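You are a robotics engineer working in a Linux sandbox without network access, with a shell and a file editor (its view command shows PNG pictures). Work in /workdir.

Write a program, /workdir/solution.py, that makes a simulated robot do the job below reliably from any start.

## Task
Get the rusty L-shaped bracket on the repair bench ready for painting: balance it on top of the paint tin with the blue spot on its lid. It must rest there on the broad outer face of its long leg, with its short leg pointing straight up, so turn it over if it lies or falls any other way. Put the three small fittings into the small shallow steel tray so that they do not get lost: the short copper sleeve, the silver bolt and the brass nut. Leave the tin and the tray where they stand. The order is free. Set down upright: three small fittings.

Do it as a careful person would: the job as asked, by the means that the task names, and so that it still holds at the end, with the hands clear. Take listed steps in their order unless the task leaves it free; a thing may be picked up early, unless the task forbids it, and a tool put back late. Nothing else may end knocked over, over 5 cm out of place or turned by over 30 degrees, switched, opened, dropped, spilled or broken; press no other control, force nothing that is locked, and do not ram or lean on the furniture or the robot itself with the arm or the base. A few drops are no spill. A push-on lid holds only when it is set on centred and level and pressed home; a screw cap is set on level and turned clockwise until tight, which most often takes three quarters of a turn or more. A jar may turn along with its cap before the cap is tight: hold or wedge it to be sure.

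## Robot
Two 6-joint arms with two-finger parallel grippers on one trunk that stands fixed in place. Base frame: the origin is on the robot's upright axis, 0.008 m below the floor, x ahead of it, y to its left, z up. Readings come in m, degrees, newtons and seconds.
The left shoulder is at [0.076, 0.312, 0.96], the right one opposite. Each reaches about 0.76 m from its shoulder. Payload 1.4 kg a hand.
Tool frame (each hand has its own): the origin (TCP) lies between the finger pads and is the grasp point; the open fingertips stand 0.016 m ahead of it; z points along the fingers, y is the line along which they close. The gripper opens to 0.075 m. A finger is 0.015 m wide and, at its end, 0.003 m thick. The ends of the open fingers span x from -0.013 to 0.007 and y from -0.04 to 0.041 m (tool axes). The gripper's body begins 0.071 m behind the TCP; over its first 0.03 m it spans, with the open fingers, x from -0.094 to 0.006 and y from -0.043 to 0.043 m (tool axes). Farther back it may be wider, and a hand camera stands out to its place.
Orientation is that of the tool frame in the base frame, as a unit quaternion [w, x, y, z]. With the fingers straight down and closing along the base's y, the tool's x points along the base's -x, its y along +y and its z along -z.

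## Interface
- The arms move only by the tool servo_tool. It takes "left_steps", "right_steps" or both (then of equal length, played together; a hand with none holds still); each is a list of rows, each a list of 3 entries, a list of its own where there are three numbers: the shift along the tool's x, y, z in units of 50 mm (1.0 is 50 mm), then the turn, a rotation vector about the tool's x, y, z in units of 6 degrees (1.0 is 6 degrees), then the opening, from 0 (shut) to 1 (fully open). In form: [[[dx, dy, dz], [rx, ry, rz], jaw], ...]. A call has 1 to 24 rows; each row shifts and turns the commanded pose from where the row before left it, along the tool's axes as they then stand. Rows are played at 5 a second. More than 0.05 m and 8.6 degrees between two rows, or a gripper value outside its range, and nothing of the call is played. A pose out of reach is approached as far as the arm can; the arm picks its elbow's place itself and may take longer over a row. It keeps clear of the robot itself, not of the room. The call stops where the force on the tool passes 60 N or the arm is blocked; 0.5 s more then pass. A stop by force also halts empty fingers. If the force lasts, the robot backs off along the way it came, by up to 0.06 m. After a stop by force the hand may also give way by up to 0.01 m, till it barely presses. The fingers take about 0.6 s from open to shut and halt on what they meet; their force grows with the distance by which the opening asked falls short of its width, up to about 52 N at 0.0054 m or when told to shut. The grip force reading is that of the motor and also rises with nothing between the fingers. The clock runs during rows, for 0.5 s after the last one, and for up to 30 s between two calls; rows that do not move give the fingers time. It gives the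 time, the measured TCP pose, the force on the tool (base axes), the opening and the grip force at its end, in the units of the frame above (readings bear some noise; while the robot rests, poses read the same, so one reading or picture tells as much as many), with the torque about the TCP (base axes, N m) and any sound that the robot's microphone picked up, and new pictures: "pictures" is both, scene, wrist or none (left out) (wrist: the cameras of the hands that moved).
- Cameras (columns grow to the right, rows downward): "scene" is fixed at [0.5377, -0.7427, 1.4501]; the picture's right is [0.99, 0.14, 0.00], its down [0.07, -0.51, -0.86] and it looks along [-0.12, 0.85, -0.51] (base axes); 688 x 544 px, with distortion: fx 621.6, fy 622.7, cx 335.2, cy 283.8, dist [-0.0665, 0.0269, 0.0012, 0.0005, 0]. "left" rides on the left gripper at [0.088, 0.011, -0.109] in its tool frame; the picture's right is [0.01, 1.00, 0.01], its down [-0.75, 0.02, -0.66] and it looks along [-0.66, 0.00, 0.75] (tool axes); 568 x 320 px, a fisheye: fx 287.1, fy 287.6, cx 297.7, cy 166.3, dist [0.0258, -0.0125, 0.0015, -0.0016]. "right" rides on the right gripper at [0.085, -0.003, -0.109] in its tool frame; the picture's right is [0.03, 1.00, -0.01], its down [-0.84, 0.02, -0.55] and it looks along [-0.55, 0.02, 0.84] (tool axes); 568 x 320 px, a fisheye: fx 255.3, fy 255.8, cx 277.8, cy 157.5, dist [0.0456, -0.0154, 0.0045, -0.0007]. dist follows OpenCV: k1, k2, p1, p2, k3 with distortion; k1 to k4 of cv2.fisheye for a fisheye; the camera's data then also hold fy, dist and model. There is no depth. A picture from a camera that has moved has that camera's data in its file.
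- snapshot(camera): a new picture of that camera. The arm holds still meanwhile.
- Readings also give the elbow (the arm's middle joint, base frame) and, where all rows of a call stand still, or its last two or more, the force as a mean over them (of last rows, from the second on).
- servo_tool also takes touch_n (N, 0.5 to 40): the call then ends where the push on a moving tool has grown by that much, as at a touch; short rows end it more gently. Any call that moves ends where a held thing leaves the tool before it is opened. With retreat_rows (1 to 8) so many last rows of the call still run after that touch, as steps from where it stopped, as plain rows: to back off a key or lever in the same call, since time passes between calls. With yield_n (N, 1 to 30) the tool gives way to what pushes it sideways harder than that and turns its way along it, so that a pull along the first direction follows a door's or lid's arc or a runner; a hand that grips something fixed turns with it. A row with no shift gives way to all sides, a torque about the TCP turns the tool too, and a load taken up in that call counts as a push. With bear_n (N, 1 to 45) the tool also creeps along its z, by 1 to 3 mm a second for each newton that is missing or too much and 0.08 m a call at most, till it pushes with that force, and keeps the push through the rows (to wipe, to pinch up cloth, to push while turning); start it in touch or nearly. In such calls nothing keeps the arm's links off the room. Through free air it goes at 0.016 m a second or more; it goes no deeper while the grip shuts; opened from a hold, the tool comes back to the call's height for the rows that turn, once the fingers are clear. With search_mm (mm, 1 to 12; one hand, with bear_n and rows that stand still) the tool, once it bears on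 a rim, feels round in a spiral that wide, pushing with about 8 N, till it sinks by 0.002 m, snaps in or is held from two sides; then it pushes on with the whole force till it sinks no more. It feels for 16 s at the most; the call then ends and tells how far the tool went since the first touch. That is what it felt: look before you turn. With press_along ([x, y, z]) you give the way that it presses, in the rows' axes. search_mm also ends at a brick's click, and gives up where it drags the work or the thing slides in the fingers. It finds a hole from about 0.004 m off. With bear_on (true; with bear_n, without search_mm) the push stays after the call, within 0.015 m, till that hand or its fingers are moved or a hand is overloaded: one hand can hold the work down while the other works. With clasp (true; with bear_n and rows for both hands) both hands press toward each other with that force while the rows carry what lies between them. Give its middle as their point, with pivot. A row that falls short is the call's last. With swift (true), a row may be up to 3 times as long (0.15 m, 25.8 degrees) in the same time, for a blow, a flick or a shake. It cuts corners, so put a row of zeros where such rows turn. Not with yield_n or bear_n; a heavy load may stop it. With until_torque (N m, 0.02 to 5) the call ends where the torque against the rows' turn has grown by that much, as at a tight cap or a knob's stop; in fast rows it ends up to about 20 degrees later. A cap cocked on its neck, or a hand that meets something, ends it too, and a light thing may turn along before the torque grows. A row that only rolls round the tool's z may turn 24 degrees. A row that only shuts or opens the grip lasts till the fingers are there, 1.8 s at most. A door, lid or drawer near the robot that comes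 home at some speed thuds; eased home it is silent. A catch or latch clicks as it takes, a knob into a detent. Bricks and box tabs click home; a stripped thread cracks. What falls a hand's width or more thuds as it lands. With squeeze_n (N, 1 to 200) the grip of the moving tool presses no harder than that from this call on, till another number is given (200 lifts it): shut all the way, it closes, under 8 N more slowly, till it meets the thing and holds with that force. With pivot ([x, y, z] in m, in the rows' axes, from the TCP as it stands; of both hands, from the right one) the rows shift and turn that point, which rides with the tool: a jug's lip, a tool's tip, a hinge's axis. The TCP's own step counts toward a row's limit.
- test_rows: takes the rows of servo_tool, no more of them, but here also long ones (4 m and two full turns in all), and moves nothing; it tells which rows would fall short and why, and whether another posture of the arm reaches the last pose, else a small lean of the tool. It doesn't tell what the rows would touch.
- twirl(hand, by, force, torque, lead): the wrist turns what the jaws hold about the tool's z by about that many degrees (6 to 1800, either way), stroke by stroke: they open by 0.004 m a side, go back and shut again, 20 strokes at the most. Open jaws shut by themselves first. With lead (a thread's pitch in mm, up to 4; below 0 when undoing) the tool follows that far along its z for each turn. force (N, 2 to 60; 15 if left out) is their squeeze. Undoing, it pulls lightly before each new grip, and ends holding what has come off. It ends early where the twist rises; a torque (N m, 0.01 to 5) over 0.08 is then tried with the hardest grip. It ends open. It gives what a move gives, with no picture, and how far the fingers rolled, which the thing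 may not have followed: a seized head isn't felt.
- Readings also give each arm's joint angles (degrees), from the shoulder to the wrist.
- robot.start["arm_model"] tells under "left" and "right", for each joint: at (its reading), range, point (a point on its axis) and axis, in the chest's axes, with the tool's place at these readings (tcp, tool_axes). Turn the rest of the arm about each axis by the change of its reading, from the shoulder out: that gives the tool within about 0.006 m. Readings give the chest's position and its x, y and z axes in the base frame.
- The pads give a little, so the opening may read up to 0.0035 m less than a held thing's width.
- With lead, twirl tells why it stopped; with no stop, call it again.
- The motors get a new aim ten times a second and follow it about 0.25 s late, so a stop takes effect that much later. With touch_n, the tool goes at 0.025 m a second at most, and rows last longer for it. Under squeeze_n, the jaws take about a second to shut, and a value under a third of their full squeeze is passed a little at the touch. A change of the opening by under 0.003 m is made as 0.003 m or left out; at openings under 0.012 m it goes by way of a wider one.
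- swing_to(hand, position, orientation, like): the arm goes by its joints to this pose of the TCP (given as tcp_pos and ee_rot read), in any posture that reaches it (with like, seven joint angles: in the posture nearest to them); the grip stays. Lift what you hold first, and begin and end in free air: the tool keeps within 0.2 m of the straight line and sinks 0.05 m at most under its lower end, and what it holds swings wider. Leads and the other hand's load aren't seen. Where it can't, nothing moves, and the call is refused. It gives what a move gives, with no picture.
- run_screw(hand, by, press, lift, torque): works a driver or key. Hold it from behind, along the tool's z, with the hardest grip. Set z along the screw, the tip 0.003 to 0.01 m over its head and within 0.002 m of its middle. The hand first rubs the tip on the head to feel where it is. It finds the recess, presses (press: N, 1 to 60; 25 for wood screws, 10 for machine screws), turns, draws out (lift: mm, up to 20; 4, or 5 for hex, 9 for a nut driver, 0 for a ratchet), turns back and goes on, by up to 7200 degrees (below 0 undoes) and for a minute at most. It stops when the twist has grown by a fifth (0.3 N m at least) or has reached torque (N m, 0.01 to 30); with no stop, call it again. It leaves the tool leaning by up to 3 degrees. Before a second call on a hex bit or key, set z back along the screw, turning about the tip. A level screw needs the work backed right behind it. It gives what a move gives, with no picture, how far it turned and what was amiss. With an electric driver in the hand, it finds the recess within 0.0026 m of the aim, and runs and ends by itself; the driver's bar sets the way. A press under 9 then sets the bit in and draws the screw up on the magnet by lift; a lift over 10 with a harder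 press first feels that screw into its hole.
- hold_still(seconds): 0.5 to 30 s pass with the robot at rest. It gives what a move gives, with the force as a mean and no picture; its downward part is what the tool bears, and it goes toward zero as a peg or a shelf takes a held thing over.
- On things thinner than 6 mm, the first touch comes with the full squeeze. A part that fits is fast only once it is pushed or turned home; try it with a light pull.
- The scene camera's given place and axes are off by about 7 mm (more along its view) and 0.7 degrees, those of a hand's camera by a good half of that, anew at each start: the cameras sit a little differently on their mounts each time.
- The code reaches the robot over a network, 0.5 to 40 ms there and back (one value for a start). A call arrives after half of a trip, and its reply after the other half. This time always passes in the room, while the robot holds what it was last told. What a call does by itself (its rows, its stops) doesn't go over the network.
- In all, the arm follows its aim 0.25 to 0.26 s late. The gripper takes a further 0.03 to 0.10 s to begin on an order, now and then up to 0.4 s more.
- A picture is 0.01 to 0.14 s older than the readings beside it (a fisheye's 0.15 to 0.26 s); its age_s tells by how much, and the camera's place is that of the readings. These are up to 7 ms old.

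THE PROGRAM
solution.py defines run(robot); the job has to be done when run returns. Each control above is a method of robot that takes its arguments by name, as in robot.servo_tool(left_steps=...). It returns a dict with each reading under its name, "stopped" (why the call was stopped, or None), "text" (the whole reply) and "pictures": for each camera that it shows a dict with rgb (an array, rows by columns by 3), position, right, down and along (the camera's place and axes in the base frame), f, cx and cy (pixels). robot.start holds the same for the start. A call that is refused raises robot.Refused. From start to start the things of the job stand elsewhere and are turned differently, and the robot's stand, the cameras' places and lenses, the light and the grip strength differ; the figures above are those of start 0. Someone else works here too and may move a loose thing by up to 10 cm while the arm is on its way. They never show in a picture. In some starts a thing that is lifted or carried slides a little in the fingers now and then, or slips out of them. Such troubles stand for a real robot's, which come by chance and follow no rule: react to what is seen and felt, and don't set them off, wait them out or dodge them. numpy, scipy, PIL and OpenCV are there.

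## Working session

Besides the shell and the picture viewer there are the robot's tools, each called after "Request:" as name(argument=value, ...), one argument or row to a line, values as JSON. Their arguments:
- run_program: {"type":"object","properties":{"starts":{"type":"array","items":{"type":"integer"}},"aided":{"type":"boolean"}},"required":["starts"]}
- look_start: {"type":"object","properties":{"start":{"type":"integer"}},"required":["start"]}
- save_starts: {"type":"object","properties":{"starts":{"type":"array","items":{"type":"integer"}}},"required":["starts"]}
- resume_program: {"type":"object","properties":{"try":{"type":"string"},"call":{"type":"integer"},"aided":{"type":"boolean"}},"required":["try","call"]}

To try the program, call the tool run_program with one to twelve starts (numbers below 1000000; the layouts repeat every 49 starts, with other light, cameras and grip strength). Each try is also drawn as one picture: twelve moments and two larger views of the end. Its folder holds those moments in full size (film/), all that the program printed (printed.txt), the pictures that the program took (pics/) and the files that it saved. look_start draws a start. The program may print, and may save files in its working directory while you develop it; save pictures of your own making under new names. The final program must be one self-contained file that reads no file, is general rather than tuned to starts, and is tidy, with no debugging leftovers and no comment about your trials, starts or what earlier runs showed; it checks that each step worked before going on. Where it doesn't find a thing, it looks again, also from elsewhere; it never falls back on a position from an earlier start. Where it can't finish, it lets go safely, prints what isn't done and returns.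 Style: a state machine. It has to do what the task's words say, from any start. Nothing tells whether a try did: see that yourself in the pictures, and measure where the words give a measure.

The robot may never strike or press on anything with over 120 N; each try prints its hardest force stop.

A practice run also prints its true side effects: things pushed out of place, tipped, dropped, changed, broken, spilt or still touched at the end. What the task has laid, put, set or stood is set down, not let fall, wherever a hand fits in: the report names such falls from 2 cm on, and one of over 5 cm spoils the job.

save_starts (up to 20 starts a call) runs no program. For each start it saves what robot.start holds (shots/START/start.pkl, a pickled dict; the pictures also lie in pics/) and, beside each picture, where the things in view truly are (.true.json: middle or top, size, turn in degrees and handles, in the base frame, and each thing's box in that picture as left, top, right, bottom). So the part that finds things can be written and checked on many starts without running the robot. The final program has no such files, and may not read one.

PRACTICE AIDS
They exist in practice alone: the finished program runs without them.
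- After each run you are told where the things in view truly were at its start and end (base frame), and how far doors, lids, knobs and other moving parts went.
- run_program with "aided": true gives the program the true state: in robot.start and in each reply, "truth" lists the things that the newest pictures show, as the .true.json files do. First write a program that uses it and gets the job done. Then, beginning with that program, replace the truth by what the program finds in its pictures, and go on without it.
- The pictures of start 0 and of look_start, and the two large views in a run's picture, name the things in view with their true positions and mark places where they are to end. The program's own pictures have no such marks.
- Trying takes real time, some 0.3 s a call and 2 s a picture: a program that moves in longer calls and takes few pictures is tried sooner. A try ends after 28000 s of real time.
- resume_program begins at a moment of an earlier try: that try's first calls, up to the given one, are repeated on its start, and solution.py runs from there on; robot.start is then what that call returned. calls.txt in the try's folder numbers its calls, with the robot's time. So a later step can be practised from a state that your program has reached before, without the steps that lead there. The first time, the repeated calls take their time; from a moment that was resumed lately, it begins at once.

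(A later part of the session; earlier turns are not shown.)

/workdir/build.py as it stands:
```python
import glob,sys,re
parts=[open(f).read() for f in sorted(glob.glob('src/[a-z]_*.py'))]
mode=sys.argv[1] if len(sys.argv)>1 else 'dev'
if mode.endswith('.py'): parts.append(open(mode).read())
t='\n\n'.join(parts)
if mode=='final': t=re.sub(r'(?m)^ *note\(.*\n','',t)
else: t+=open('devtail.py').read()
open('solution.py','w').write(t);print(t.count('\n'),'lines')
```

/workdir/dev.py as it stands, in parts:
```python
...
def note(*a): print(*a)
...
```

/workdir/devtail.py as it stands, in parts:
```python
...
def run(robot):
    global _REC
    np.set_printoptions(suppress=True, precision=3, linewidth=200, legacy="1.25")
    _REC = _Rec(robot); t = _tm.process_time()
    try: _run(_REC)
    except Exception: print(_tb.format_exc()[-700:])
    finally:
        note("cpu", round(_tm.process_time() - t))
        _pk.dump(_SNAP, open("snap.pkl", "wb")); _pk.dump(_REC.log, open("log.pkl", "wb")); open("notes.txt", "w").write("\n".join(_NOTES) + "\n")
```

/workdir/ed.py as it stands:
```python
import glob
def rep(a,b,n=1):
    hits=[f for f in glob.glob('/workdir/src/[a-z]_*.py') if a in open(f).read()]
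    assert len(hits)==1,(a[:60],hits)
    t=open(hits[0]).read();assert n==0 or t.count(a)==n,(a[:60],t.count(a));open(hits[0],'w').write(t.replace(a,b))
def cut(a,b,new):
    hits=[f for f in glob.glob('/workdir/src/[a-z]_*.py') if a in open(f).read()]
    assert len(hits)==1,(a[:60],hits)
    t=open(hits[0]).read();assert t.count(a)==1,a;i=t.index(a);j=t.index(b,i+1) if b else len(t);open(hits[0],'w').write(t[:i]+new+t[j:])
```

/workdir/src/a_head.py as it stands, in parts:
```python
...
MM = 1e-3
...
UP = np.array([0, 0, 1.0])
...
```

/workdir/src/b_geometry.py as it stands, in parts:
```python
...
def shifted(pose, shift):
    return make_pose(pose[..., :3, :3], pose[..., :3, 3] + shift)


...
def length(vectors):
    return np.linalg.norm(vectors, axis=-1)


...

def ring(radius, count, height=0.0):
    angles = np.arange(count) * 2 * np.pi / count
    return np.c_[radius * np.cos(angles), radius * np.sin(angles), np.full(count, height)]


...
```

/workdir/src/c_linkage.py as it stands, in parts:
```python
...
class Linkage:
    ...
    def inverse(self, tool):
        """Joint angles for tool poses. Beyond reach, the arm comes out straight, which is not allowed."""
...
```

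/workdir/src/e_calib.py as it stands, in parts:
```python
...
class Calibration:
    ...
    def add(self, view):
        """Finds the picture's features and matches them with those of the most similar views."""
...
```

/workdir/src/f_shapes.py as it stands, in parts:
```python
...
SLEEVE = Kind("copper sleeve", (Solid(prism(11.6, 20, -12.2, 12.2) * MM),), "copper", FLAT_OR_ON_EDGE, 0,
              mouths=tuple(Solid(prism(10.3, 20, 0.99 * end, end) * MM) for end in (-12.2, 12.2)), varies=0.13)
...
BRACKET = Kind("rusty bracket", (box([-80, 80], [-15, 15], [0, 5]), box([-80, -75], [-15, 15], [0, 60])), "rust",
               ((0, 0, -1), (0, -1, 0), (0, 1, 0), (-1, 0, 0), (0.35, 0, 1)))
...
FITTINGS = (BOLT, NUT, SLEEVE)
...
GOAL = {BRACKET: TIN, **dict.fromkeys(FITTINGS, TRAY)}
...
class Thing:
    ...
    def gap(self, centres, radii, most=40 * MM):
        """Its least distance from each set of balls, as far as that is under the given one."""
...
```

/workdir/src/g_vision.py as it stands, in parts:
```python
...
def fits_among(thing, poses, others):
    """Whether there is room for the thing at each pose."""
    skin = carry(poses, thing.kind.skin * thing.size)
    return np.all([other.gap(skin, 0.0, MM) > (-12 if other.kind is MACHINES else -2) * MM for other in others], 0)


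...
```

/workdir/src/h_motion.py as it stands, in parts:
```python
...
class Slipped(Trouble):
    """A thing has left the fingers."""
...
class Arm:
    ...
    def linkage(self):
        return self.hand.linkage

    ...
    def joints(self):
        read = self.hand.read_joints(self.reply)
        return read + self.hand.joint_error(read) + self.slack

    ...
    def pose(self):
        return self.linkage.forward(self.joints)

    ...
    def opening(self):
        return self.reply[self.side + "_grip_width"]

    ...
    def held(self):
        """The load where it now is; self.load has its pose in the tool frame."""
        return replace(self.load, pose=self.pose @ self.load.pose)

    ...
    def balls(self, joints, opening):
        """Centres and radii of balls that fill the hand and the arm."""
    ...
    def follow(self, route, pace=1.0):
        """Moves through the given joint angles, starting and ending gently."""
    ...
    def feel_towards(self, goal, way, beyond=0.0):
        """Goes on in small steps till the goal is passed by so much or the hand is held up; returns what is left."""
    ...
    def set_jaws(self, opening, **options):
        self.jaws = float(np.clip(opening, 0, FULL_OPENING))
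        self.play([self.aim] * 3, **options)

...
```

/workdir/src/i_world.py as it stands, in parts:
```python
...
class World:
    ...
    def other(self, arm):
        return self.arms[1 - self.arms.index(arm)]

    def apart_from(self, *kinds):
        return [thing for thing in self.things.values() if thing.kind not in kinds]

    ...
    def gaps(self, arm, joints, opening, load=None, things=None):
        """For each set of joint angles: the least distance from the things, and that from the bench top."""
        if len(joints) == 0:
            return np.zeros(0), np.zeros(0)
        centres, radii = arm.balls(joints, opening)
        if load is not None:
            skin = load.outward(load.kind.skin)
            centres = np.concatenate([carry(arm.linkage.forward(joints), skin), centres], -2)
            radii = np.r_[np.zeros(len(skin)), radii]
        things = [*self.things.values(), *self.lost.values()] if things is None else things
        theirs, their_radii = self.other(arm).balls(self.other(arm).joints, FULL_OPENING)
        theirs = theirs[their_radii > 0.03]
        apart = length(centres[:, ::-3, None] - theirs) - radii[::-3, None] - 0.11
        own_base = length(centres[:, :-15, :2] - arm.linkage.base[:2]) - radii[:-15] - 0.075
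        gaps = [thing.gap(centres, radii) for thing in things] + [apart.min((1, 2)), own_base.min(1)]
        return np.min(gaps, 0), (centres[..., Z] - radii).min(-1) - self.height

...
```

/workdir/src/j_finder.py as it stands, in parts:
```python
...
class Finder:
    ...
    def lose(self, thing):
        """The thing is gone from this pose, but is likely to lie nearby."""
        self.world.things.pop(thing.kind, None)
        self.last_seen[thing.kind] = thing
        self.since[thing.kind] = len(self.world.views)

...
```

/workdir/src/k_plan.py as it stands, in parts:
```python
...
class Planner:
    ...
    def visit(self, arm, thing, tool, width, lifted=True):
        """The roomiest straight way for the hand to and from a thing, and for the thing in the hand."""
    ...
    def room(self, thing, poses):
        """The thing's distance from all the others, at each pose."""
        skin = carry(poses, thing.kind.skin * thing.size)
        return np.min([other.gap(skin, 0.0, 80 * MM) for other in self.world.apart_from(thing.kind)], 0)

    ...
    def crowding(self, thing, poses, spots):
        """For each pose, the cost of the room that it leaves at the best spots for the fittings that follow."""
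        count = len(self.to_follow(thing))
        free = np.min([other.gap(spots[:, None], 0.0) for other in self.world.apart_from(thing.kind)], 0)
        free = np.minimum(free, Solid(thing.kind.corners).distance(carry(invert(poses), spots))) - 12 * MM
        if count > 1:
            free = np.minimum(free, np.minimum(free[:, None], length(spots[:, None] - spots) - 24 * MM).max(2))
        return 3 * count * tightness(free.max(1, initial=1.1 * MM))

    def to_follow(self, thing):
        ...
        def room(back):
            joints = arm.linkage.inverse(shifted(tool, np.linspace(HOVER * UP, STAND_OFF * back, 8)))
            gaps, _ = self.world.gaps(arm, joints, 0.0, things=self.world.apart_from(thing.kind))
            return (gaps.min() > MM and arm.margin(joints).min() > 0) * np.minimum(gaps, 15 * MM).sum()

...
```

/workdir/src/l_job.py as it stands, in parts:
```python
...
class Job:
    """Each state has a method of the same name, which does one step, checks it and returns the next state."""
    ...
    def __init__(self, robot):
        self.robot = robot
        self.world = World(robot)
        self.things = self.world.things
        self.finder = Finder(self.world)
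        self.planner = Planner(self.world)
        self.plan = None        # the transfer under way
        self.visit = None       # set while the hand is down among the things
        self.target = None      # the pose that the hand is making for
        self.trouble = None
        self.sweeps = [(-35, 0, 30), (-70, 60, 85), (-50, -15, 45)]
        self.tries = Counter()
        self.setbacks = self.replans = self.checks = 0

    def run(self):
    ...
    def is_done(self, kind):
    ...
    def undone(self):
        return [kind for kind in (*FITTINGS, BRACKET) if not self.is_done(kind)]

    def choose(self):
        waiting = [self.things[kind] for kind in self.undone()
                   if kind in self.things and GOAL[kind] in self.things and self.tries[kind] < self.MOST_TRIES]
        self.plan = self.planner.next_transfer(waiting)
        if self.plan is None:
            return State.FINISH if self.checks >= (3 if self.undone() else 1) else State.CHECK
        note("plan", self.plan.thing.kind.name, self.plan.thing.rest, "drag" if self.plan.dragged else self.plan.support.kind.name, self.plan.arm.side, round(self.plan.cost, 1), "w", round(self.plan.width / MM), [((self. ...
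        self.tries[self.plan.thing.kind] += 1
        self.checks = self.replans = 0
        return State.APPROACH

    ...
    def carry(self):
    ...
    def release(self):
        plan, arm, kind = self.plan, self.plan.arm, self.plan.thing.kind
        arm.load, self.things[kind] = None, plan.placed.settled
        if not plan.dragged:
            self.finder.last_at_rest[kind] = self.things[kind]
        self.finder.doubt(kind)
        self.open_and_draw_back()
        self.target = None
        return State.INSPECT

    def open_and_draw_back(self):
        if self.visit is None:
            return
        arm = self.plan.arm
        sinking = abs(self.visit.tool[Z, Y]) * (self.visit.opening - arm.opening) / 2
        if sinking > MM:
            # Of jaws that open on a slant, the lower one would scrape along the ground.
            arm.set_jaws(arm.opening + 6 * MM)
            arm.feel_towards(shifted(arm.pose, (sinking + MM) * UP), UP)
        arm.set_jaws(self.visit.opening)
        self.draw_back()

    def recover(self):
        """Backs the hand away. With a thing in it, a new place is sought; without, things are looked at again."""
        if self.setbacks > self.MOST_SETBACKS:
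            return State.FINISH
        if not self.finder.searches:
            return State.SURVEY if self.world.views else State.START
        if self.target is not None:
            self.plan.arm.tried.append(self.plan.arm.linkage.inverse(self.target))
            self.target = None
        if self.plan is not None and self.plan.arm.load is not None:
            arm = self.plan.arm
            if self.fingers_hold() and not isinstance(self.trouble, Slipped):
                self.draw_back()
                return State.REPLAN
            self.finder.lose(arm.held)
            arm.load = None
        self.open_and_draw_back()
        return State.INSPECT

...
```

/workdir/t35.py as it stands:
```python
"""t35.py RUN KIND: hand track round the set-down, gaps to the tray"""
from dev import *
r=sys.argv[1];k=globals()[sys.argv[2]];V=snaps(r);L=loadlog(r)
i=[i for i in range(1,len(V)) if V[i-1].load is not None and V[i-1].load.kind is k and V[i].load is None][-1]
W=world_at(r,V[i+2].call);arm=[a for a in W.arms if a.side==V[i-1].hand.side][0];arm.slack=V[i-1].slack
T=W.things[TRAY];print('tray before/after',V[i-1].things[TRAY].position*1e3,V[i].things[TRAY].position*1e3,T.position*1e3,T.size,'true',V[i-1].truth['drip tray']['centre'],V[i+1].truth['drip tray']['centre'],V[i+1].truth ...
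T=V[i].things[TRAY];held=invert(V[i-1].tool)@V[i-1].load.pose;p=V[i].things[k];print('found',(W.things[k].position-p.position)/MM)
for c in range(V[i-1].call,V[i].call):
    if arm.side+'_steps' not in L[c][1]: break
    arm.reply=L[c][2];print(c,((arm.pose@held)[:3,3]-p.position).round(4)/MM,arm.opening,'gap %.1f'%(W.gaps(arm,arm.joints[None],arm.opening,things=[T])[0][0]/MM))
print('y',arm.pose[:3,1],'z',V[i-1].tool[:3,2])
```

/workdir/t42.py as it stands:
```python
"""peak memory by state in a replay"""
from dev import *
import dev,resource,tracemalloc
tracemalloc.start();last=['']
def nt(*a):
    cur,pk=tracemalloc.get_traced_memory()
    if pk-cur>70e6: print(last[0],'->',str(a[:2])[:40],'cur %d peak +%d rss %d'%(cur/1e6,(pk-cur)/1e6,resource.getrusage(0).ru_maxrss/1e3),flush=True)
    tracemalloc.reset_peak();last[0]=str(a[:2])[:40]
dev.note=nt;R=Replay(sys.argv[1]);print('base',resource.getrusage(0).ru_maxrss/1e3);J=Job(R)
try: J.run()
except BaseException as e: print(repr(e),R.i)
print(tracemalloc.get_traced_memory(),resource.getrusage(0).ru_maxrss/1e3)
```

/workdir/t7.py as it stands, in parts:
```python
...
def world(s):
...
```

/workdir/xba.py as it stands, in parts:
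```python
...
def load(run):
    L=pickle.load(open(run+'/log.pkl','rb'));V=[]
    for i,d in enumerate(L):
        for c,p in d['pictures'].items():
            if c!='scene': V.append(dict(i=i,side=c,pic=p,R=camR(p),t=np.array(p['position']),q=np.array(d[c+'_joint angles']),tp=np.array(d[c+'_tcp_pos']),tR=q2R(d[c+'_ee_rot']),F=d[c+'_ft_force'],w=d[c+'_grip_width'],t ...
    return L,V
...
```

```bash
cd /workdir; cat > te.py <<'E'
from ed import *
rep('''        if len(joints) == 0:
            return np.zeros(0), np.zeros(0)
        centres, radii = arm.balls(joints, opening)
''','''        opening = np.broadcast_to(opening, len(joints))
        gaps = [self.some_gaps(arm, joints[some], opening[some], load, things) for some in batches(len(joints))]
        return np.concatenate([np.zeros((2, 0)), *gaps], 1)

    def some_gaps(self, arm, joints, opening, load, things):
        centres, radii = arm.balls(joints, opening)
''')
rep('''def ring(radius''','''def batches(count, size=150):
    return [slice(first, first + size) for first in range(0, count, size)]


def ring(radius''')
rep('''        skin = carry(poses, thing.kind.skin * thing.size)
        return np.min([other.gap(skin, 0.0, 80 * MM) for other in self.world.apart_from(thing.kind)], 0)
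''','''        room = np.zeros(len(poses))
        for some in batches(len(poses), 600):
            skin = carry(poses[some], thing.kind.skin * thing.size)
            room[some] = np.min([other.gap(skin, 0.0, 80 * MM) for other in self.world.apart_from(thing.kind)], 0)
        return room
''')
E
python te.py; time timeout 560 python t42.py 025_start38 | tail -40; sed -i 's/note("cpu", round(_tm.process_time() - t))/note("cpu", round(_tm.process_time() - t), "rss", __import__("resource").getrusage(0).ru_maxrss \/\/ 1000)/' devtail.py; tail -3 devtail.py
```

```text
base 166.928
('find', 'steel tray') -> ('find', 'rusty bracket') cur 89 peak +90 rss 365
('CHOOSE',) -> ('plan', 'silver bolt') cur 133 peak +127 rss 475
('CHOOSE',) -> ('plan', 'brass nut') cur 149 peak +105 rss 475
Done: the bracket rests on the tin and the fittings are in the tray.
(184357527, 185907196) 475.888
    finally:
        note("cpu", round(_tm.process_time() - t), "rss", __import__("resource").getrusage(0).ru_maxrss // 1000)
        _pk.dump(_SNAP, open("snap.pkl", "wb")); _pk.dump(_REC.log, open("log.pkl", "wb")); open("notes.txt", "w").write("\n".join(_NOTES) + "\n")
real	4m52.719s
user	4m45.768s
sys	0m1.565s
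```

```bash
cd /workdir; for a in "025_start31 BOLT" "025_start42 NUT" "025_start46 SLEEVE" "025_start41 NUT"; do echo "== $a"; python t35.py $a 2>&1 | cut -c1-220 | awk 'NR<=2 || NR>6'; done
```

```text
== 025_start31 BOLT
tray before/after [458.834 105.546 901.115] [458.927 107.699 900.799] [460.016 106.94  901.209] 0.9988928236539583 true [0.45, 0.109, 0.912] [0.452, 0.109, 0.912] [0.11, 0.076, 0.013]
found [ 5.377 -4.634  0.41 ]
251 [ 0.2 -0.1  7.3] 0.007 gap 6.7
252 [0.3 0.3 6.3] 0.007 gap 6.0
253 [ 0.2 -0.4  4.6] 0.007 gap 5.2
254 [ 0.9 -1.1  3.8] 0.007 gap 4.8
255 [ 0.7 -1.6  3.3] 0.007 gap 4.2
256 [ 1.6 -1.6  2.9] 0.007 gap 4.5
257 [ 2.1 -1.6  2.8] 0.007 gap 4.8
258 [ 1.9 -1.9  2.9] 0.007 gap 4.4
259 [ 1.7 -1.8  2.7] 0.007 gap 4.4
260 [ 1.3 -1.4  2.7] 0.007 gap 4.7
261 [ 1.9 -1.5  2.7] 0.007 gap 4.6
262 [ 1.8 -1.2  2.8] 0.007 gap 4.6
263 [ 1.5 -1.5  2.7] 0.007 gap 4.6
264 [ 1.8 -1.8  2.8] 0.0131 gap 2.5
265 [ 2.8 -0.3  7.1] 0.0131 gap 5.1
266 [ 3.1 -0.6  7.6] 0.0182 gap 4.0
267 [ 3.4 10.4 47. ] 0.0182 gap 36.1
268 [-10.2  36.7  56. ] 0.0182 gap 40.0
y [-0.356  0.833  0.422] z [ 0.799 -0.217 -0.561]
== 025_start42 NUT
tray before/after [407.888 142.815 900.703] [407.871 143.507 900.839] [406.475 145.172 900.663] 0.9961152762932596 true [0.404, 0.147, 0.908] [0.401, 0.151, 0.908] [0.11, 0.076, 0.013]
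found [-0.669  3.371 -0.176]
137 [-0.9 -1.9 13.9] 0.0228 gap 14.8
138 [-0.4 -1.6 10.7] 0.0228 gap 14.7
139 [-0.7 -1.4  8.8] 0.0228 gap 12.8
140 [-0.2  0.2  7.1] 0.0228 gap 14.0
141 [-0.8  0.2  5.2] 0.0228 gap 13.5
142 [-1.   0.3  2.9] 0.0228 gap 13.0
143 [-0.1 -0.6  1.9] 0.0228 gap 11.9
144 [-0.4 -0.5  0.4] 0.0228 gap 10.4
145 [ 0.  -0.1 -0.9] 0.0228 gap 10.9
146 [-0.1 -0.3 -1. ] 0.0228 gap 10.7
147 [ 0.2 -0.3 -0.6] 0.0228 gap 11.0
148 [ 2.  -1.3 -0.3] 0.048 gap 9.0
149 [-2.9 -0.8 37.6] 0.048 gap 28.5
150 [34.4 41.4 44.5] 0.048 gap 33.7
y [-0.975  0.224 -0.006] z [ 0.236  0.249 -0.939]
== 025_start46 SLEEVE
tray before/after [432.208  14.554 886.535] [432.808  14.123 886.693] [433.234  14.343 886.926] 0.9805453251869339 true [0.43, 0.01, 0.901] [0.43, 0.01, 0.901] [0.107, 0.075, 0.013]
found [ 7.109 -3.09   0.233]
195 [-2.6  0.4 14.6] 0.0228 gap 16.3
196 [-1.5  0.7 12.1] 0.0228 gap 14.9
197 [-0.8  0.3  9.2] 0.0228 gap 14.1
198 [-0.1  0.3  7.6] 0.0228 gap 13.9
199 [0.4 0.5 6. ] 0.0228 gap 13.5
200 [0.1 0.3 4.4] 0.0228 gap 11.8
201 [ 0.9 -0.4  4.4] 0.0228 gap 11.8
202 [ 1.5 -1.4  4.6] 0.0228 gap 11.8
203 [ 3.  -1.6  4.7] 0.0228 gap 12.2
204 [ 3.3 -1.9  4.6] 0.0228 gap 12.0
205 [ 3.7 -2.1  5.2] 0.0228 gap 11.7
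206 [ 3.7 -2.1  5.2] 0.0388 gap 6.8
207 [-9.9  0.2 35. ] 0.0388 gap 35.6
208 [-68.1  70.5  25.1] 0.0388 gap 29.2
y [-0.912  0.411  0.002] z [ 0.819  0.111 -0.563]
== 025_start41 NUT
tray before/after [423.607  20.98  886.799] [423.005  21.177 886.666] [423.664  21.785 886.897] 0.9952934985844487 true [0.418, 0.029, 0.899] [0.418, 0.029, 0.899] [0.109, 0.076, 0.013]
found [ 0.825 -5.442  0.231]
343 [-1.3  0.9 15. ] 0.0205 gap 12.0
344 [-0.7  1.4 12. ] 0.0205 gap 10.8
345 [-0.6  0.5 10.9] 0.0205 gap 9.6
346 [-0.   0.  10.8] 0.0205 gap 9.4
347 [1.  0.  8.1] 0.0205 gap 8.6
348 [ 0.9 -0.5  6.8] 0.0205 gap 8.1
349 [-0.4 -0.4  3.2] 0.0205 gap 7.9
350 [ 0.6 -1.3  3.2] 0.0205 gap 7.2
351 [ 1.6 -0.9  3.2] 0.0205 gap 7.8
352 [ 1.4 -1.   2.9] 0.0355 gap 4.9
353 [-0.3  8.2 33.4] 0.0355 gap 22.7
354 [ -58.8 -112.2   65.3] 0.0355 gap 40.0
y [ 0.162 -0.756  0.634] z [-0.158 -0.678 -0.718]
```

```bash
cd /workdir; for f in runs/01[4-9]*/notes.txt runs/02*/notes.txt; do grep -q -E "left the tool|not in the fingers" $f && { echo -n "$(echo $f | cut -c6-17): "; grep -E " plan |left the tool|not in the fingers" $f | sed -E 's/^\[[0-9]+\] //; s/plan \w+ (\w+) ([0-9]) (steel |paint )?(\w+).*/\1\2>\4/; s/TROUBLE.*/SLIP/' | tr '\n' ' '; tail -1 $(dirname $f)/printed.txt | cut -c1-30; }; done; ls -d runs/01[4-9]* runs/02* | wc -l; cat mkx.py aimat.py
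```

```text
014_start1/n: bolt0>tray nut0>tray sleeve0>tray bracket0>tin bracket1>tin SLIP SLIP bracket1>tin Not done: the rusty bracket do
015_start5/n: bolt0>tray nut0>tray nut0>tray sleeve0>tray bracket0>tin SLIP bracket0>tin bracket0>tin Done: the bracket rests on the
015_start6/n: bolt0>tray bolt0>tray bolt0>tray bolt0>tray nut0>tray sleeve0>tray SLIP sleeve0>tray bolt0>tray bracket0>tin Done: the bracket rests on the
020_start35/: nut0>tray sleeve0>tray bracket0>tin SLIP bracket0>tin bolt0>drag bolt0>tray Done: the bracket rests on the
021_start14/: bolt0>tray nut0>tray bracket0>tin sleeve0>drag sleeve1>tray SLIP sleeve1>drag sleeve1>drag sleeve1>drag sleeve1>machines SLIP sleeve1>drag sleeve1>drag sleeve1>drag sleeve1>drag Not done: the copper sleeve do
021_start28/: nut0>tray sleeve0>tray bracket0>tin bolt0>drag bolt0>tray SLIP bolt0>tray Done: the bracket rests on the
025_start41/: bolt0>tray SLIP bolt0>tray nut0>tray bracket0>tin sleeve0>tray nut0>tray Done: the bracket rests on the
025_start43/: nut0>tray bolt0>tray sleeve0>tray SLIP sleeve1>tray bracket0>tin Done: the bracket rests on the
67
"""mkx.py RUN CALL body.py: builds an experiment that starts from the believed state at that call"""
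from dev import *
W=world_at(sys.argv[1],int(sys.argv[2]))
S=dict(err=[a.hand.errors.tolist() for a in W.arms],h=float(W.height),things={k.name:(t.pose.tolist(),float(t.size)) for k,t in W.things.items()})
pre=f'''
_S={S!r}
def restored(robot):
    W=World(robot);W.calibration.height=_S['h'];K={{k.name:k for k in (*LOOSE,CARDS,MACHINES)}}
    for a,e in zip(W.arms,_S['err']): a.hand.errors[:]=e
    for n,(p,s) in _S['things'].items(): W.things[K[n]]=Thing(K[n],np.array(p),s)
    return W
NAMES={{BOLT:'large bolt',NUT:'large brass nut',SLEEVE:'large coupling',TRAY:'drip tray',BRACKET:'rusty bracket',TIN:'bedroom paint tin'}}
def true(robot,k):
    r=robot.snapshot(camera='scene');return next((t for t in r['truth'] if t['name']==NAMES[k] and 'centre' in t),None)
'''
open('v/x.py','w').write(pre+open(sys.argv[3]).read());os.system('python build.py v/x.py')
"""commanded pose after call N: aimat.py RUN N side"""
from dev import *
L=loadlog(sys.argv[1]);side=sys.argv[3];A=None
for n,k,d in L[1:int(sys.argv[2])+1]:
    if n=='swing_to' and k['hand']==side: A=make_pose(Rotation.from_quat(np.roll(k['orientation'],-1)).as_matrix(),k['position'])
    for r in k.get(side+'_steps',[]):
        if A is not None: A=A@make_pose(rotation_matrix(np.array(r[1])*6*DEG),np.array(r[0])*.05)
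print('AIM=',A.tolist())
```

```bash
cd /workdir; cat > te.py <<'E'
from ed import *
cut('''        sinking = abs(self.visit.tool[Z, Y])''','''        arm.set_jaws(self.visit.opening)''','''        spare = self.visit.opening - arm.opening
        if spare > 9 * MM:
            # The fingers come off the ground before they open wide, or they would drag the tray along.
            arm.set_jaws(arm.opening + 6 * MM)
            arm.feel_towards(shifted(arm.pose, (2 * MM + abs(self.visit.tool[Z, Y]) * spare / 2) * UP), UP)
''')
rep('''        self.tries = Counter()
''','''        self.tries = Counter()
        self.fallen = set()     # the things that have slipped and not been set down since
''')
rep('''        waiting = [self.things[kind] for kind in self.undone()
                   if kind in self.things and GOAL[kind] in self.things and self.tries[kind] < self.MOST_TRIES]
''','''        waiting = [self.things[kind] for kind in (*FITTINGS, BRACKET)
                   if (kind in self.fallen or not self.is_done(kind))
                   and kind in self.things and GOAL[kind] in self.things and self.tries[kind] < self.MOST_TRIES]
''')
rep('''            self.finder.last_at_rest[kind] = self.things[kind]
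''','''            self.finder.last_at_rest[kind] = self.things[kind]
            self.fallen.discard(kind)
''')
rep('''            self.finder.lose(arm.held)
''','''            self.fallen.add(arm.load.kind)
            self.finder.lose(arm.held)
''')
rep('''        if count > 1:
            free = np.minimum(free, np.minimum(free[:, None], length(spots[:, None] - spots) - 24 * MM).max(2))
''','''        if count > 1:
            second = [np.minimum(free, length(spots - spot) - 24 * MM).max(1) for spot in spots]
            free = np.minimum(free, np.transpose(second))
''')
E
python te.py; cat build.py; cat > fault.py <<'E'

# ---- practice only: lets go of things on the way, to try the recovery
_FAULTS = [BRACKET, SLEEVE]; _carry = Job.carry
def _c2(s):
    arm = s.plan.arm
    if arm.load.kind in _FAULTS:
        _FAULTS.remove(arm.load.kind); rnd = np.random.default_rng(int(abs(arm.pose[0, 3]) * 1e6))
        route = [arm.joints, *s.world.route(arm, arm.linkage.inverse(s.plan.put.outside))]
        fine = np.concatenate([np.linspace(a, b, 2 + int(length(b - a) / .05)) for a, b in zip(route, route[1:])])
        arm.follow(fine[:max(2, int(len(fine) * rnd.uniform(.15, 1)))], .7); note("FAULT", arm.load.kind.name, arm.held.position, round((arm.held.foot - s.world.height) / MM))
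        arm.set_jaws(arm.opening + 10 * MM); raise Slipped("let go")
    return _carry(s)
Job.carry = _c2
E
```

```text
import glob,sys,re
parts=[open(f).read() for f in sorted(glob.glob('src/[a-z]_*.py'))]
mode=sys.argv[1] if len(sys.argv)>1 else 'dev'
if mode.endswith('.py'): parts.append(open(mode).read())
t='\n\n'.join(parts)
if mode=='final': t=re.sub(r'(?m)^ *note\(.*\n','',t)
else: t+=open('devtail.py').read()
open('solution.py','w').write(t);print(t.count('\n'),'lines')
```

```bash
cd /workdir; python build.py fault.py; cp -r src bak/src_026
```

```text
2327 lines
```

Request:
run_program(
  starts=[49,51,52,54,56,58,59],
  aided=true,
)

```text
start 49: the program ran to its end; ended at 832 s after 370 calls; force stops 0; side effects: coupling tipped; picture: runs/026_start49/film.png
truly, at the start (base frame, m): rusty bracket middle [0.501, -0.231, 0.938], turned -104.0 degrees; bedroom paint tin middle [0.621, -0.143, 0.969], turned 164.0 degrees; large bolt middle [0.654, 0.139, 0.914], turned 21.0 degrees; drip tray top [0.45, 0.078, 0.912], turned -11.0 degrees; large brass nut middle [0.559, 0.24, 0.913], turned 140.0 degrees; large coupling middle [0.669, 0.108, 0.92], turned -108.0 degrees; expired card middle [0.481, 0.535, 0.961], turned -31.0 degrees; expired card middle [0.493, 0.556, 0.961], turned -31.0 degrees; expired card middle [0.506, 0.577, 0.961], turned -31.0 degrees; card stand middle [0.501, 0.569, 0.923], turned -31.0 degrees; expired card middle [0.522, 0.603, 0.961], turned -31.0 degrees; drip tray middle [0.45, 0.078, 0.915], turned -11.0 degrees; wire wheel middle [0.638, -0.505, 1.058], turned to 0.0 degrees (shut 0.0, open 360.0); wire wheel switch middle [0.562, -0.657, 0.953], turned to -0.0 degrees (shut 0.0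, open 50.0)
truly, at the end (base frame, m): rusty bracket middle [0.628, -0.154, 1.06], turned -54.0 degrees; bedroom paint tin middle [0.621, -0.143, 0.969], turned 164.0 degrees; large bolt middle [0.453, 0.072, 0.918], turned -102.0 degrees; drip tray top [0.453, 0.079, 0.912], turned -11.0 degrees; large brass nut middle [0.48, 0.072, 0.917], turned 138.0 degrees; large coupling middle [0.433, 0.084, 0.924], turned -107.0 degrees; expired card middle [0.481, 0.535, 0.961], turned -31.0 degrees; expired card middle [0.493, 0.556, 0.961], turned -31.0 degrees; expired card middle [0.506, 0.577, 0.961], turned -31.0 degrees; card stand middle [0.501, 0.569, 0.923], turned -31.0 degrees; expired card middle [0.522, 0.603, 0.961], turned -31.0 degrees; wire wheel middle [0.638, -0.505, 1.058], turned to 0.0 degrees (shut 0.0, open 360.0); wire wheel switch middle [0.562, -0.657, 0.953], turned to -0.0 degrees (shut 0.0, open 50.0); shredder switch middle [0.688, 0.556, 1.066], turned to 0.0 degrees (shut 0.0, open 50.0); paint shaker door middle [0.686, 0.259, 1.113], turned to 0.0 degrees (shut 0.0, open 110.0)
truly, parts that move: wire wheel turns from 0 (shut) to 360 (open) degrees: 0 at the start, 0 to 0 on the way, 0 at the end; wire wheel switch turns from 0 (shut) to 50 (open) degrees: -0 at the start, -0 to -0 on the way, -0 at the end; shredder switch turns from 0 (shut) to 50 (open) degrees: 0 at the start, 0 to 0 on the way, 0 at the end; paint shaker door turns from 0 (shut) to 110 (open) degrees: 0 at the start, 0 to 0 on the way, 0 at the end; paint shaker start button slides from 0 (shut) to 4 (open) mm: -0 at the start, -0 to -0 on the way, -0 at the end; ultrasonic cleaner start button slides from 0 (shut) to 4 (open) mm: -0 at the start, -0 to -0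 on the way, -0 at the end; paint shaker clamp slides from 0 (shut) to 36 (open) mm: 0 at the start, 0 to 0 on the way, 0 at the end; paint shaker cradle turns from -12 (shut) to 12 (open) degrees: 0 at the start, 0 to 0 on the way, 0 at the end
CARRY: let go
APPROACH: the copper sleeve is not where it was
CARRY: let go
Done: the bracket rests on the tin and the fittings are in the tray.

start 51: the program ran to its end; ended at 725 s after 314 calls; force stops 0; side effects: coupling tipped; picture: runs/026_start51/film.png
truly, at the start (base frame, m): rusty bracket middle [0.471, -0.401, 0.923], turned -121.0 degrees; bedroom paint tin middle [0.535, -0.232, 0.954], turned -87.0 degrees; large bolt middle [0.394, 0.097, 0.899], turned -119.0 degrees; drip tray top [0.365, -0.096, 0.897], turned 135.0 degrees; large brass nut middle [0.475, -0.116, 0.898], turned -15.0 degrees; large coupling middle [0.506, 0.017, 0.906], turned -137.0 degrees; wire wheel middle [0.533, -0.544, 1.043], turned to 0.0 degrees (shut 0.0, open 360.0); wire wheel switch middle [0.438, -0.684, 0.938], turned to -0.0 degrees (shut 0.0, open 50.0); expired card middle [0.518, 0.596, 0.946], turned -82.0 degrees; paint shaker door middle [0.679, 0.208, 1.098], turned to 0.0 degrees (shut 0.0, open 110.0); expired card middle [0.543, 0.6, 0.946], turned -82.0 degrees; expired card middle [0.567, 0.603, 0.946], turned -82.0 degrees; drip tray middle [0.365, -0.096, 0.9], turned 135.0 degrees; card stand middle [0.558, 0.602, 0.908], turned -82.0 degrees; paint shaker start button middle [0.677, 0.134, 0.943], slid to -0.0 (shut 0.0, open 0.004); expired card middle [0.597, 0.607, 0.946], turned -82.0 degrees
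truly, at the end (base frame, m): rusty bracket middle [0.543, -0.244, 1.045], turned -64.0 degrees; bedroom paint tin middle [0.535, -0.232, 0.954], turned -87.0 degrees; large bolt middle [0.363, -0.099, 0.903], turned -136.0 degrees; drip tray top [0.364, -0.098, 0.897], turned 134.0 degrees; large brass nut middle [0.386, -0.118, 0.902], turned -76.0 degrees; large coupling middle [0.347, -0.082, 0.91], turned 103.0 degrees; wire wheel middle [0.533, -0.544, 1.043], turned to 0.0 degrees (shut 0.0, open 360.0); expired card middle [0.518, 0.596, 0.946], turned -82.0 degrees; wire wheel switch middle [0.438, -0.684, 0.938], turned to -0.0 degrees (shut 0.0, open 50.0); expired card middle [0.543, 0.6, 0.946], turned -82.0 degrees; expired card middle [0.567, 0.603, 0.946], turned -82.0 degrees; card stand middle [0.558, 0.602, 0.908], turned -82.0 degrees; expired card middle [0.597, 0.607, 0.946], turned -82.0 degrees; drip tray middle [0.364, -0.098, 0.9], turned 134.0 degrees; shredder switch middle [0.719, 0.502, 1.051], turned to 0.0 degrees (shut 0.0, open 50.0)
truly, parts that move: wire wheel turns from 0 (shut) to 360 (open) degrees: 0 at the start, 0 to 0 on the way, 0 at the end; wire wheel switch turns from 0 (shut) to 50 (open) degrees: -0 at the start, -0 to -0 on the way, -0 at the end; paint shaker door turns from 0 (shut) to 110 (open) degrees: 0 at the start, 0 to 0 on the way, 0 at the end; paint shaker start button slides from 0 (shut) to 4 (open) mm: -0 at the start, -0 to -0 on the way, -0 at the end; shredder switch turns from 0 (shut) to 50 (open) degrees: 0 at the start, 0 to 0 on the way, 0 at the end; paint shaker clamp slides from 0 (shut) to 36 (open) mm: 0 at the start, 0 to 0 on the way, 0 at the end; paint shaker cradle turns from -12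 (shut) to 12 (open) degrees: 0 at the start, 0 to 0 on the way, 0 at the end; ultrasonic cleaner start button slides from 0 (shut) to 4 (open) mm: -0 at the start, -0 to -0 on the way, -0 at the end
CARRY: let go
CARRY: let go
Done: the bracket rests on the tin and the fittings are in the tray.

start 52: the program ran to its end; ended at 916 s after 441 calls; force stops 0; side effects: coupling tipped; picture: runs/026_start52/film.png
truly, at the start (base frame, m): rusty bracket middle [0.399, -0.3, 0.927], turned -132.0 degrees; bedroom paint tin middle [0.387, -0.123, 0.958], turned -149.0 degrees; large bolt middle [0.509, 0.173, 0.903], turned -161.0 degrees; drip tray top [0.383, 0.047, 0.901], turned -115.0 degrees; large brass nut middle [0.496, 0.327, 0.902], turned 53.0 degrees; large coupling middle [0.575, 0.175, 0.909], turned 138.0 degrees; drip tray middle [0.383, 0.047, 0.904], turned -115.0 degrees; wire wheel middle [0.543, -0.556, 1.047], turned to 0.0 degrees (shut 0.0, open 360.0); wire wheel switch middle [0.45, -0.697, 0.942], turned to -0.0 degrees (shut 0.0, open 50.0); expired card middle [0.525, 0.538, 0.95], turned -130.0 degrees; expired card middle [0.506, 0.554, 0.95], turned -130.0 degrees; expired card middle [0.544, 0.523, 0.95], turned -130.0 degrees; expired card middle [0.568, 0.503, 0.95], turned -130.0 degrees; card stand middle [0.537, 0.528, 0.912], turned -130.0 degrees; paint shaker door middle [0.677, 0.199, 1.102], turned to 0.0 degrees (shut 0.0, open 110.0); paint shaker start button middle [0.676, 0.124, 0.947], slid to -0.0 (shut 0.0, open 0.004)
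truly, at the end (base frame, m): rusty bracket middle [0.378, -0.137, 1.049], turned -134.0 degrees; bedroom paint tin middle [0.388, -0.123, 0.958], turned -149.0 degrees; large bolt middle [0.381, 0.046, 0.907], turned 155.0 degrees; drip tray top [0.382, 0.047, 0.901], turned -115.0 degrees; large brass nut middle [0.393, 0.07, 0.905], turned -70.0 degrees; large coupling middle [0.372, 0.023, 0.913], turned 61.0 degrees; expired card middle [0.506, 0.554, 0.95], turned -130.0 degrees; wire wheel middle [0.543, -0.556, 1.047], turned to 0.0 degrees (shut 0.0, open 360.0); expired card middle [0.525, 0.538, 0.95], turned -130.0 degrees; expired card middle [0.544, 0.523, 0.95], turned -130.0 degrees; expired card middle [0.568, 0.503, 0.95], turned -130.0 degrees; card stand middle [0.537, 0.528, 0.912], turned -130.0 degrees; wire wheel switch middle [0.45, -0.697, 0.942], turned to -0.0 degrees (shut 0.0, open 50.0)
truly, parts that move: wire wheel turns from 0 (shut) to 360 (open) degrees: 0 at the start, 0 to 0 on the way, 0 at the end; wire wheel switch turns from 0 (shut) to 50 (open) degrees: -0 at the start, -0 to -0 on the way, -0 at the end; paint shaker door turns from 0 (shut) to 110 (open) degrees: 0 at the start, 0 to 0 on the way, 0 at the end; paint shaker start button slides from 0 (shut) to 4 (open) mm: -0 at the start, -0 to -0 on the way, -0 at the end; shredder switch turns from 0 (shut) to 50 (open) degrees: 0 at the start, 0 to 0 on the way, 0 at the end; ultrasonic cleaner start button slides from 0 (shut) to 4 (open) mm: -0 at the start, -0 to -0 on the way, -0 at the end; paint shaker cradle turns from -12 (shut) to 12 (open) degrees: 0 at the start, 0 to 0 on the way, 0 at the end; paint shaker clamp slides from 0 (shut) to 36 (open) mm: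 0 at the start, 0 to 0 on the way, 0 at the end
CARRY: let go
CARRY: let go
Done: the bracket rests on the tin and the fittings are in the tray.

start 54: the program ran to its end; ended at 911 s after 404 calls; force stops 0; side effects: coupling tipped; picture: runs/026_start54/film.png
truly, at the start (base frame, m): rusty bracket middle [0.655, -0.366, 0.921], turned -61.0 degrees; bedroom paint tin middle [0.638, -0.149, 0.952], turned -131.0 degrees; large bolt middle [0.603, -0.012, 0.897], turned 10.0 degrees; drip tray top [0.548, 0.077, 0.895], turned -119.0 degrees; large brass nut middle [0.605, 0.213, 0.895], turned -164.0 degrees; large coupling middle [0.656, 0.178, 0.903], turned -160.0 degrees; drip tray middle [0.548, 0.077, 0.898], turned -119.0 degrees; expired card middle [0.583, 0.563, 0.944], turned -74.0 degrees; expired card middle [0.606, 0.57, 0.944], turned -74.0 degrees; card stand middle [0.621, 0.574, 0.906], turned -74.0 degrees; wire wheel middle [0.594, -0.566, 1.041], turned to 0.0 degrees (shut 0.0, open 360.0); ultrasonic cleaner start button middle [0.724, -0.217, 0.931], slid to -0.0 (shut 0.0, open 0.004); expired card middle [0.63, 0.576, 0.944], turned -74.0 degrees
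truly, at the end (base frame, m): rusty bracket middle [0.649, -0.14, 1.043], turned 37.0 degrees; bedroom paint tin middle [0.638, -0.149, 0.952], turned -132.0 degrees; large bolt middle [0.567, 0.105, 0.901], turned -15.0 degrees; drip tray top [0.548, 0.08, 0.895], turned -119.0 degrees; large brass nut middle [0.561, 0.072, 0.899], turned -148.0 degrees; large coupling middle [0.532, 0.065, 0.907], turned -164.0 degrees; wire wheel middle [0.594, -0.566, 1.041], turned to 0.0 degrees (shut 0.0, open 360.0); wire wheel switch middle [0.5, -0.707, 0.936], turned to -0.0 degrees (shut 0.0, open 50.0)
truly, parts that move: wire wheel turns from 0 (shut) to 360 (open) degrees: 0 at the start, 0 to 0 on the way, 0 at the end; ultrasonic cleaner start button slides from 0 (shut) to 4 (open) mm: -0 at the start, -0 to -0 on the way, -0 at the end; wire wheel switch turns from 0 (shut) to 50 (open) degrees: -0 at the start, -0 to -0 on the way, -0 at the end; paint shaker door turns from 0 (shut) to 110 (open) degrees: 0 at the start, 0 to 0 on the way, 0 at the end; paint shaker start button slides from 0 (shut) to 4 (open) mm: -0 at the start, -0 to -0 on the way, -0 at the end; paint shaker clamp slides from 0 (shut) to 36 (open) mm: 0 at the start, 0 to 0 on the way, 0 at the end; paint shaker cradle turns from -12 (shut) to 12 (open) degrees: 0 at the start, 0 to 0 on the way, 0 at the end; spare washers drawer slides from 0 (shut) to 112 (open) mm: 0 at the start, 0 to 0 on the way, 0 at the end
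APPROACH: the brass nut is not where it was
CARRY: let go
CARRY: let go
Done: the bracket rests on the tin and the fittings are in the tray.

start 56: the program ran to its end; ended at 866 s after 448 calls; force stops 0; side effects: none; picture: runs/026_start56/film.png
truly, at the start (base frame, m): rusty bracket middle [0.607, -0.378, 0.936], turned 90.0 degrees; bedroom paint tin middle [0.658, -0.19, 0.967], turned -91.0 degrees; large bolt middle [0.582, 0.046, 0.912], turned -59.0 degrees; drip tray top [0.455, 0.036, 0.91], turned -141.0 degrees; large brass nut middle [0.61, 0.127, 0.911], turned -174.0 degrees; large coupling middle [0.694, 0.14, 0.918], turned 116.0 degrees; expired card middle [0.463, 0.467, 0.959], turned -48.0 degrees; expired card middle [0.481, 0.484, 0.959], turned -48.0 degrees; card stand middle [0.493, 0.494, 0.921], turned -48.0 degrees; expired card middle [0.499, 0.5, 0.959], turned -48.0 degrees; drip tray middle [0.455, 0.036, 0.912], turned -141.0 degrees; expired card middle [0.522, 0.521, 0.959], turned -48.0 degrees; ultrasonic cleaner start button middle [0.722, -0.234, 0.946], slid to -0.0 (shut 0.0, open 0.004)
truly, at the end (base frame, m): rusty bracket middle [0.664, -0.175, 1.058], turned 82.0 degrees; bedroom paint tin middle [0.658, -0.19, 0.967], turned -91.0 degrees; large bolt middle [0.46, 0.032, 0.915], turned -50.0 degrees; drip tray top [0.456, 0.037, 0.91], turned -140.0 degrees; large brass nut middle [0.477, 0.052, 0.915], turned -126.0 degrees; large coupling middle [0.439, 0.017, 0.922], turned 86.0 degrees; expired card middle [0.463, 0.467, 0.959], turned -48.0 degrees; expired card middle [0.481, 0.484, 0.959], turned -48.0 degrees; expired card middle [0.499, 0.5, 0.959], turned -48.0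 degrees; card stand middle [0.493, 0.494, 0.921], turned -48.0 degrees; expired card middle [0.522, 0.521, 0.959], turned -48.0 degrees; wire wheel middle [0.606, -0.589, 1.056], turned to 0.0 degrees (shut 0.0, open 360.0); wire wheel switch middle [0.518, -0.733, 0.951], turned to -0.0 degrees (shut 0.0, open 50.0)
truly, parts that move: ultrasonic cleaner start button slides from 0 (shut) to 4 (open) mm: -0 at the start, -0 to -0 on the way, -0 at the end; shredder switch turns from 0 (shut) to 50 (open) degrees: 0 at the start, 0 to 0 on the way, 0 at the end; wire wheel turns from 0 (shut) to 360 (open) degrees: 0 at the start, 0 to 0 on the way, 0 at the end; wire wheel switch turns from 0 (shut) to 50 (open) degrees: -0 at the start, -0 to -0 on the way, -0 at the end; paint shaker door turns from 0 (shut) to 110 (open) degrees: 0 at the start, 0 to 0 on the way, 0 at the end; paint shaker start button slides from 0 (shut) to 4 (open) mm: -0 at the start, -0 to -0 on the way, -0 at the end; paint shaker clamp slides from 0 (shut) to 36 (open) mm: 0 at the start, 0 to 0 on the way, 0 at the end; paint shaker cradle turns from -12 (shut) to 12 (open) degrees: 0 at the start, 0 to 0 on the way, 0 at the end
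CARRY: let go
CARRY: let go
Done: the bracket rests on the tin and the fittings are in the tray.

start 58: the program ran to its end; ended at 695 s after 313 calls; force stops 0; side effects: none; picture: runs/026_start58/film.png
truly, at the start (base frame, m): rusty bracket middle [0.534, -0.205, 0.93], turned -137.0 degrees; bedroom paint tin middle [0.535, 0.004, 0.961], turned -174.0 degrees; large bolt middle [0.591, 0.316, 0.906], turned -25.0 degrees; drip tray top [0.398, 0.293, 0.904], turned -164.0 degrees; large brass nut middle [0.376, 0.484, 0.905], turned -22.0 degrees; large coupling middle [0.57, 0.399, 0.913], turned 107.0 degrees; drip tray middle [0.398, 0.293, 0.907], turned -164.0 degrees; expired card middle [0.459, 0.533, 0.953], turned -67.0 degrees; expired card middle [0.481, 0.542, 0.953], turned -67.0 degrees; wire wheel switch middle [0.486, -0.648, 0.945], turned to -0.0 degrees (shut 0.0, open 50.0); expired card middle [0.504, 0.552, 0.953], turned -67.0 degrees; card stand middle [0.496, 0.548, 0.915], turned -67.0 degrees; wire wheel middle [0.571, -0.502, 1.05], turned to 0.0 degrees (shut 0.0, open 360.0); expired card middle [0.532, 0.564, 0.953], turned -67.0 degrees; paint shaker door middle [0.663, 0.259, 1.105], turned to 0.0 degrees (shut 0.0, open 110.0); paint shaker start button middle [0.666, 0.185, 0.95], slid to -0.0 (shut 0.0, open 0.004)
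truly, at the end (base frame, m): rusty bracket middle [0.546, -0.001, 1.052], turned -38.0 degrees; bedroom paint tin middle [0.535, 0.004, 0.961], turned -174.0 degrees; large bolt middle [0.398, 0.292, 0.91], turned -74.0 degrees; drip tray top [0.398, 0.293, 0.904], turned -164.0 degrees; large brass nut middle [0.377, 0.286, 0.908], turned -14.0 degrees; large coupling middle [0.426, 0.299, 0.917], turned 90.0 degrees; expired card middle [0.459, 0.533, 0.953], turned -67.0 degrees; expired card middle [0.481, 0.542, 0.953], turned -67.0 degrees; expired card middle [0.504, 0.552, 0.953], turned -67.0 degrees; wire wheel middle [0.571, -0.502, 1.05], turned to 0.0 degrees (shut 0.0, open 360.0); drip tray middle [0.398, 0.293, 0.907], turned -164.0 degrees; card stand middle [0.496, 0.548, 0.915], turned -67.0 degrees; expired card middle [0.532, 0.564, 0.953], turned -67.0 degrees; wire wheel switch middle [0.486, -0.648, 0.945], turned to -0.0 degrees (shut 0.0, open 50.0); shredder switch middle [0.682, 0.555, 1.058], turned to 0.0 degrees (shut 0.0, open 50.0); paint shaker door middle [0.663, 0.259, 1.105], turned to 0.0 degrees (shut 0.0, open 110.0)
truly, parts that move: wire wheel switch turns from 0 (shut) to 50 (open) degrees: -0 at the start, -0 to -0 on the way, -0 at the end; wire wheel turns from 0 (shut) to 360 (open) degrees: 0 at the start, 0 to 0 on the way, 0 at the end; paint shaker door turns from 0 (shut) to 110 (open) degrees: 0 at the start, 0 to 0 on the way, 0 at the end; paint shaker start button slides from 0 (shut) to 4 (open) mm: -0 at the start, -0 to -0 on the way, -0 at the end; shredder switch turns from 0 (shut) to 50 (open) degrees: 0 at the start, 0 to 0 on the way, 0 at the end; paint shaker clamp slides from 0 (shut) to 36 (open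) mm: 0 at the start, 0 to 0 on the way, 0 at the end; ultrasonic cleaner start button slides from 0 (shut) to 4 (open) mm: -0 at the start, -0 to -0 on the way, -0 at the end; paint shaker cradle turns from -12 (shut) to 12 (open) degrees: 0 at the start, 0 to 0 on the way, 0 at the end
CARRY: let go
CARRY: let go
Done: the bracket rests on the tin and the fittings are in the tray.

start 59: the program ran to its end; ended at 734 s after 318 calls; force stops 0; side effects: rusty bracket was dropped, not set down; picture: runs/026_start59/film.png
truly, at the start (base frame, m): rusty bracket middle [0.485, -0.599, 0.939], turned 33.0 degrees; bedroom paint tin middle [0.425, -0.303, 0.97], turned -94.0 degrees; large bolt middle [0.62, -0.192, 0.915], turned 151.0 degrees; drip tray top [0.437, -0.174, 0.913], turned -85.0 degrees; large brass nut middle [0.509, 0.132, 0.914], turned -50.0 degrees; large coupling middle [0.598, -0.081, 0.922], turned -134.0 degrees; expired card middle [0.426, 0.542, 0.962], turned -108.0 degrees; expired card middle [0.45, 0.534, 0.962], turned -108.0 degrees; expired card middle [0.473, 0.527, 0.962], turned -108.0 degrees; card stand middle [0.464, 0.53, 0.924], turned -108.0 degrees; expired card middle [0.502, 0.517, 0.962], turned -108.0 degrees; wire wheel middle [0.565, -0.613, 1.059], turned to 0.0 degrees (shut 0.0, open 360.0); drip tray middle [0.437, -0.174, 0.916], turned -85.0 degrees; wire wheel switch middle [0.475, -0.756, 0.953], turned to -0.0 degrees (shut 0.0, open 50.0); paint shaker door middle [0.682, 0.144, 1.114], turned to 0.0 degrees (shut 0.0, open 110.0); shredder switch middle [0.711, 0.44, 1.067], turned to 0.0 degrees (shut 0.0, open 50.0)
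truly, at the end (base frame, m): rusty bracket middle [0.431, -0.29, 1.061], turned 79.0 degrees; bedroom paint tin middle [0.426, -0.302, 0.97], turned -94.0 degrees; large bolt middle [0.466, -0.17, 0.919], turned 90.0 degrees; drip tray top [0.437, -0.174, 0.913], turned -85.0 degrees; large brass nut middle [0.425, -0.154, 0.918], turned -75.0 degrees; large coupling middle [0.435, -0.195, 0.926], turned 177.0 degrees; expired card middle [0.473, 0.527, 0.962], turned -108.0 degrees; card stand middle [0.464, 0.53, 0.924], turned -108.0 degrees; expired card middle [0.502, 0.517, 0.962], turned -108.0 degrees; wire wheel middle [0.565, -0.613, 1.059], turned to 0.0 degrees (shut 0.0, open 360.0); drip tray middle [0.437, -0.174, 0.916], turned -85.0 degrees; wire wheel switch middle [0.475, -0.756, 0.953], turned to -0.0 degrees (shut 0.0, open 50.0); shredder switch middle [0.711, 0.44, 1.067], turned to 0.0 degrees (shut 0.0, open 50.0)
truly, parts that move: wire wheel turns from 0 (shut) to 360 (open) degrees: 0 at the start, 0 to 0 on the way, 0 at the end; wire wheel switch turns from 0 (shut) to 50 (open) degrees: -0 at the start, -0 to -0 on the way, -0 at the end; paint shaker door turns from 0 (shut) to 110 (open) degrees: 0 at the start, 0 to 0 on the way, 0 at the end; shredder switch turns from 0 (shut) to 50 (open) degrees: 0 at the start, 0 to 0 on the way, 0 at the end; paint shaker start button slides from 0 (shut) to 4 (open) mm: -0 at the start, -0 to -0 on the way, -0 at the end; ultrasonic cleaner start button slides from 0 (shut) to 4 (open) mm: -0 at the start, -0 to -0 on the way, -0 at the end; paint shaker clamp slides from 0 (shut) to 36 (open) mm: 0 at the start, 0 to 0 on the way, 0 at the end; paint shaker cradle turns from -12 (shut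) to 12 (open) degrees: 0 at the start, 0 to 0 on the way, 0 at the end
CARRY: let go
CARRY: let go
Done: the bracket rests on the tin and the fittings are in the tray.
```

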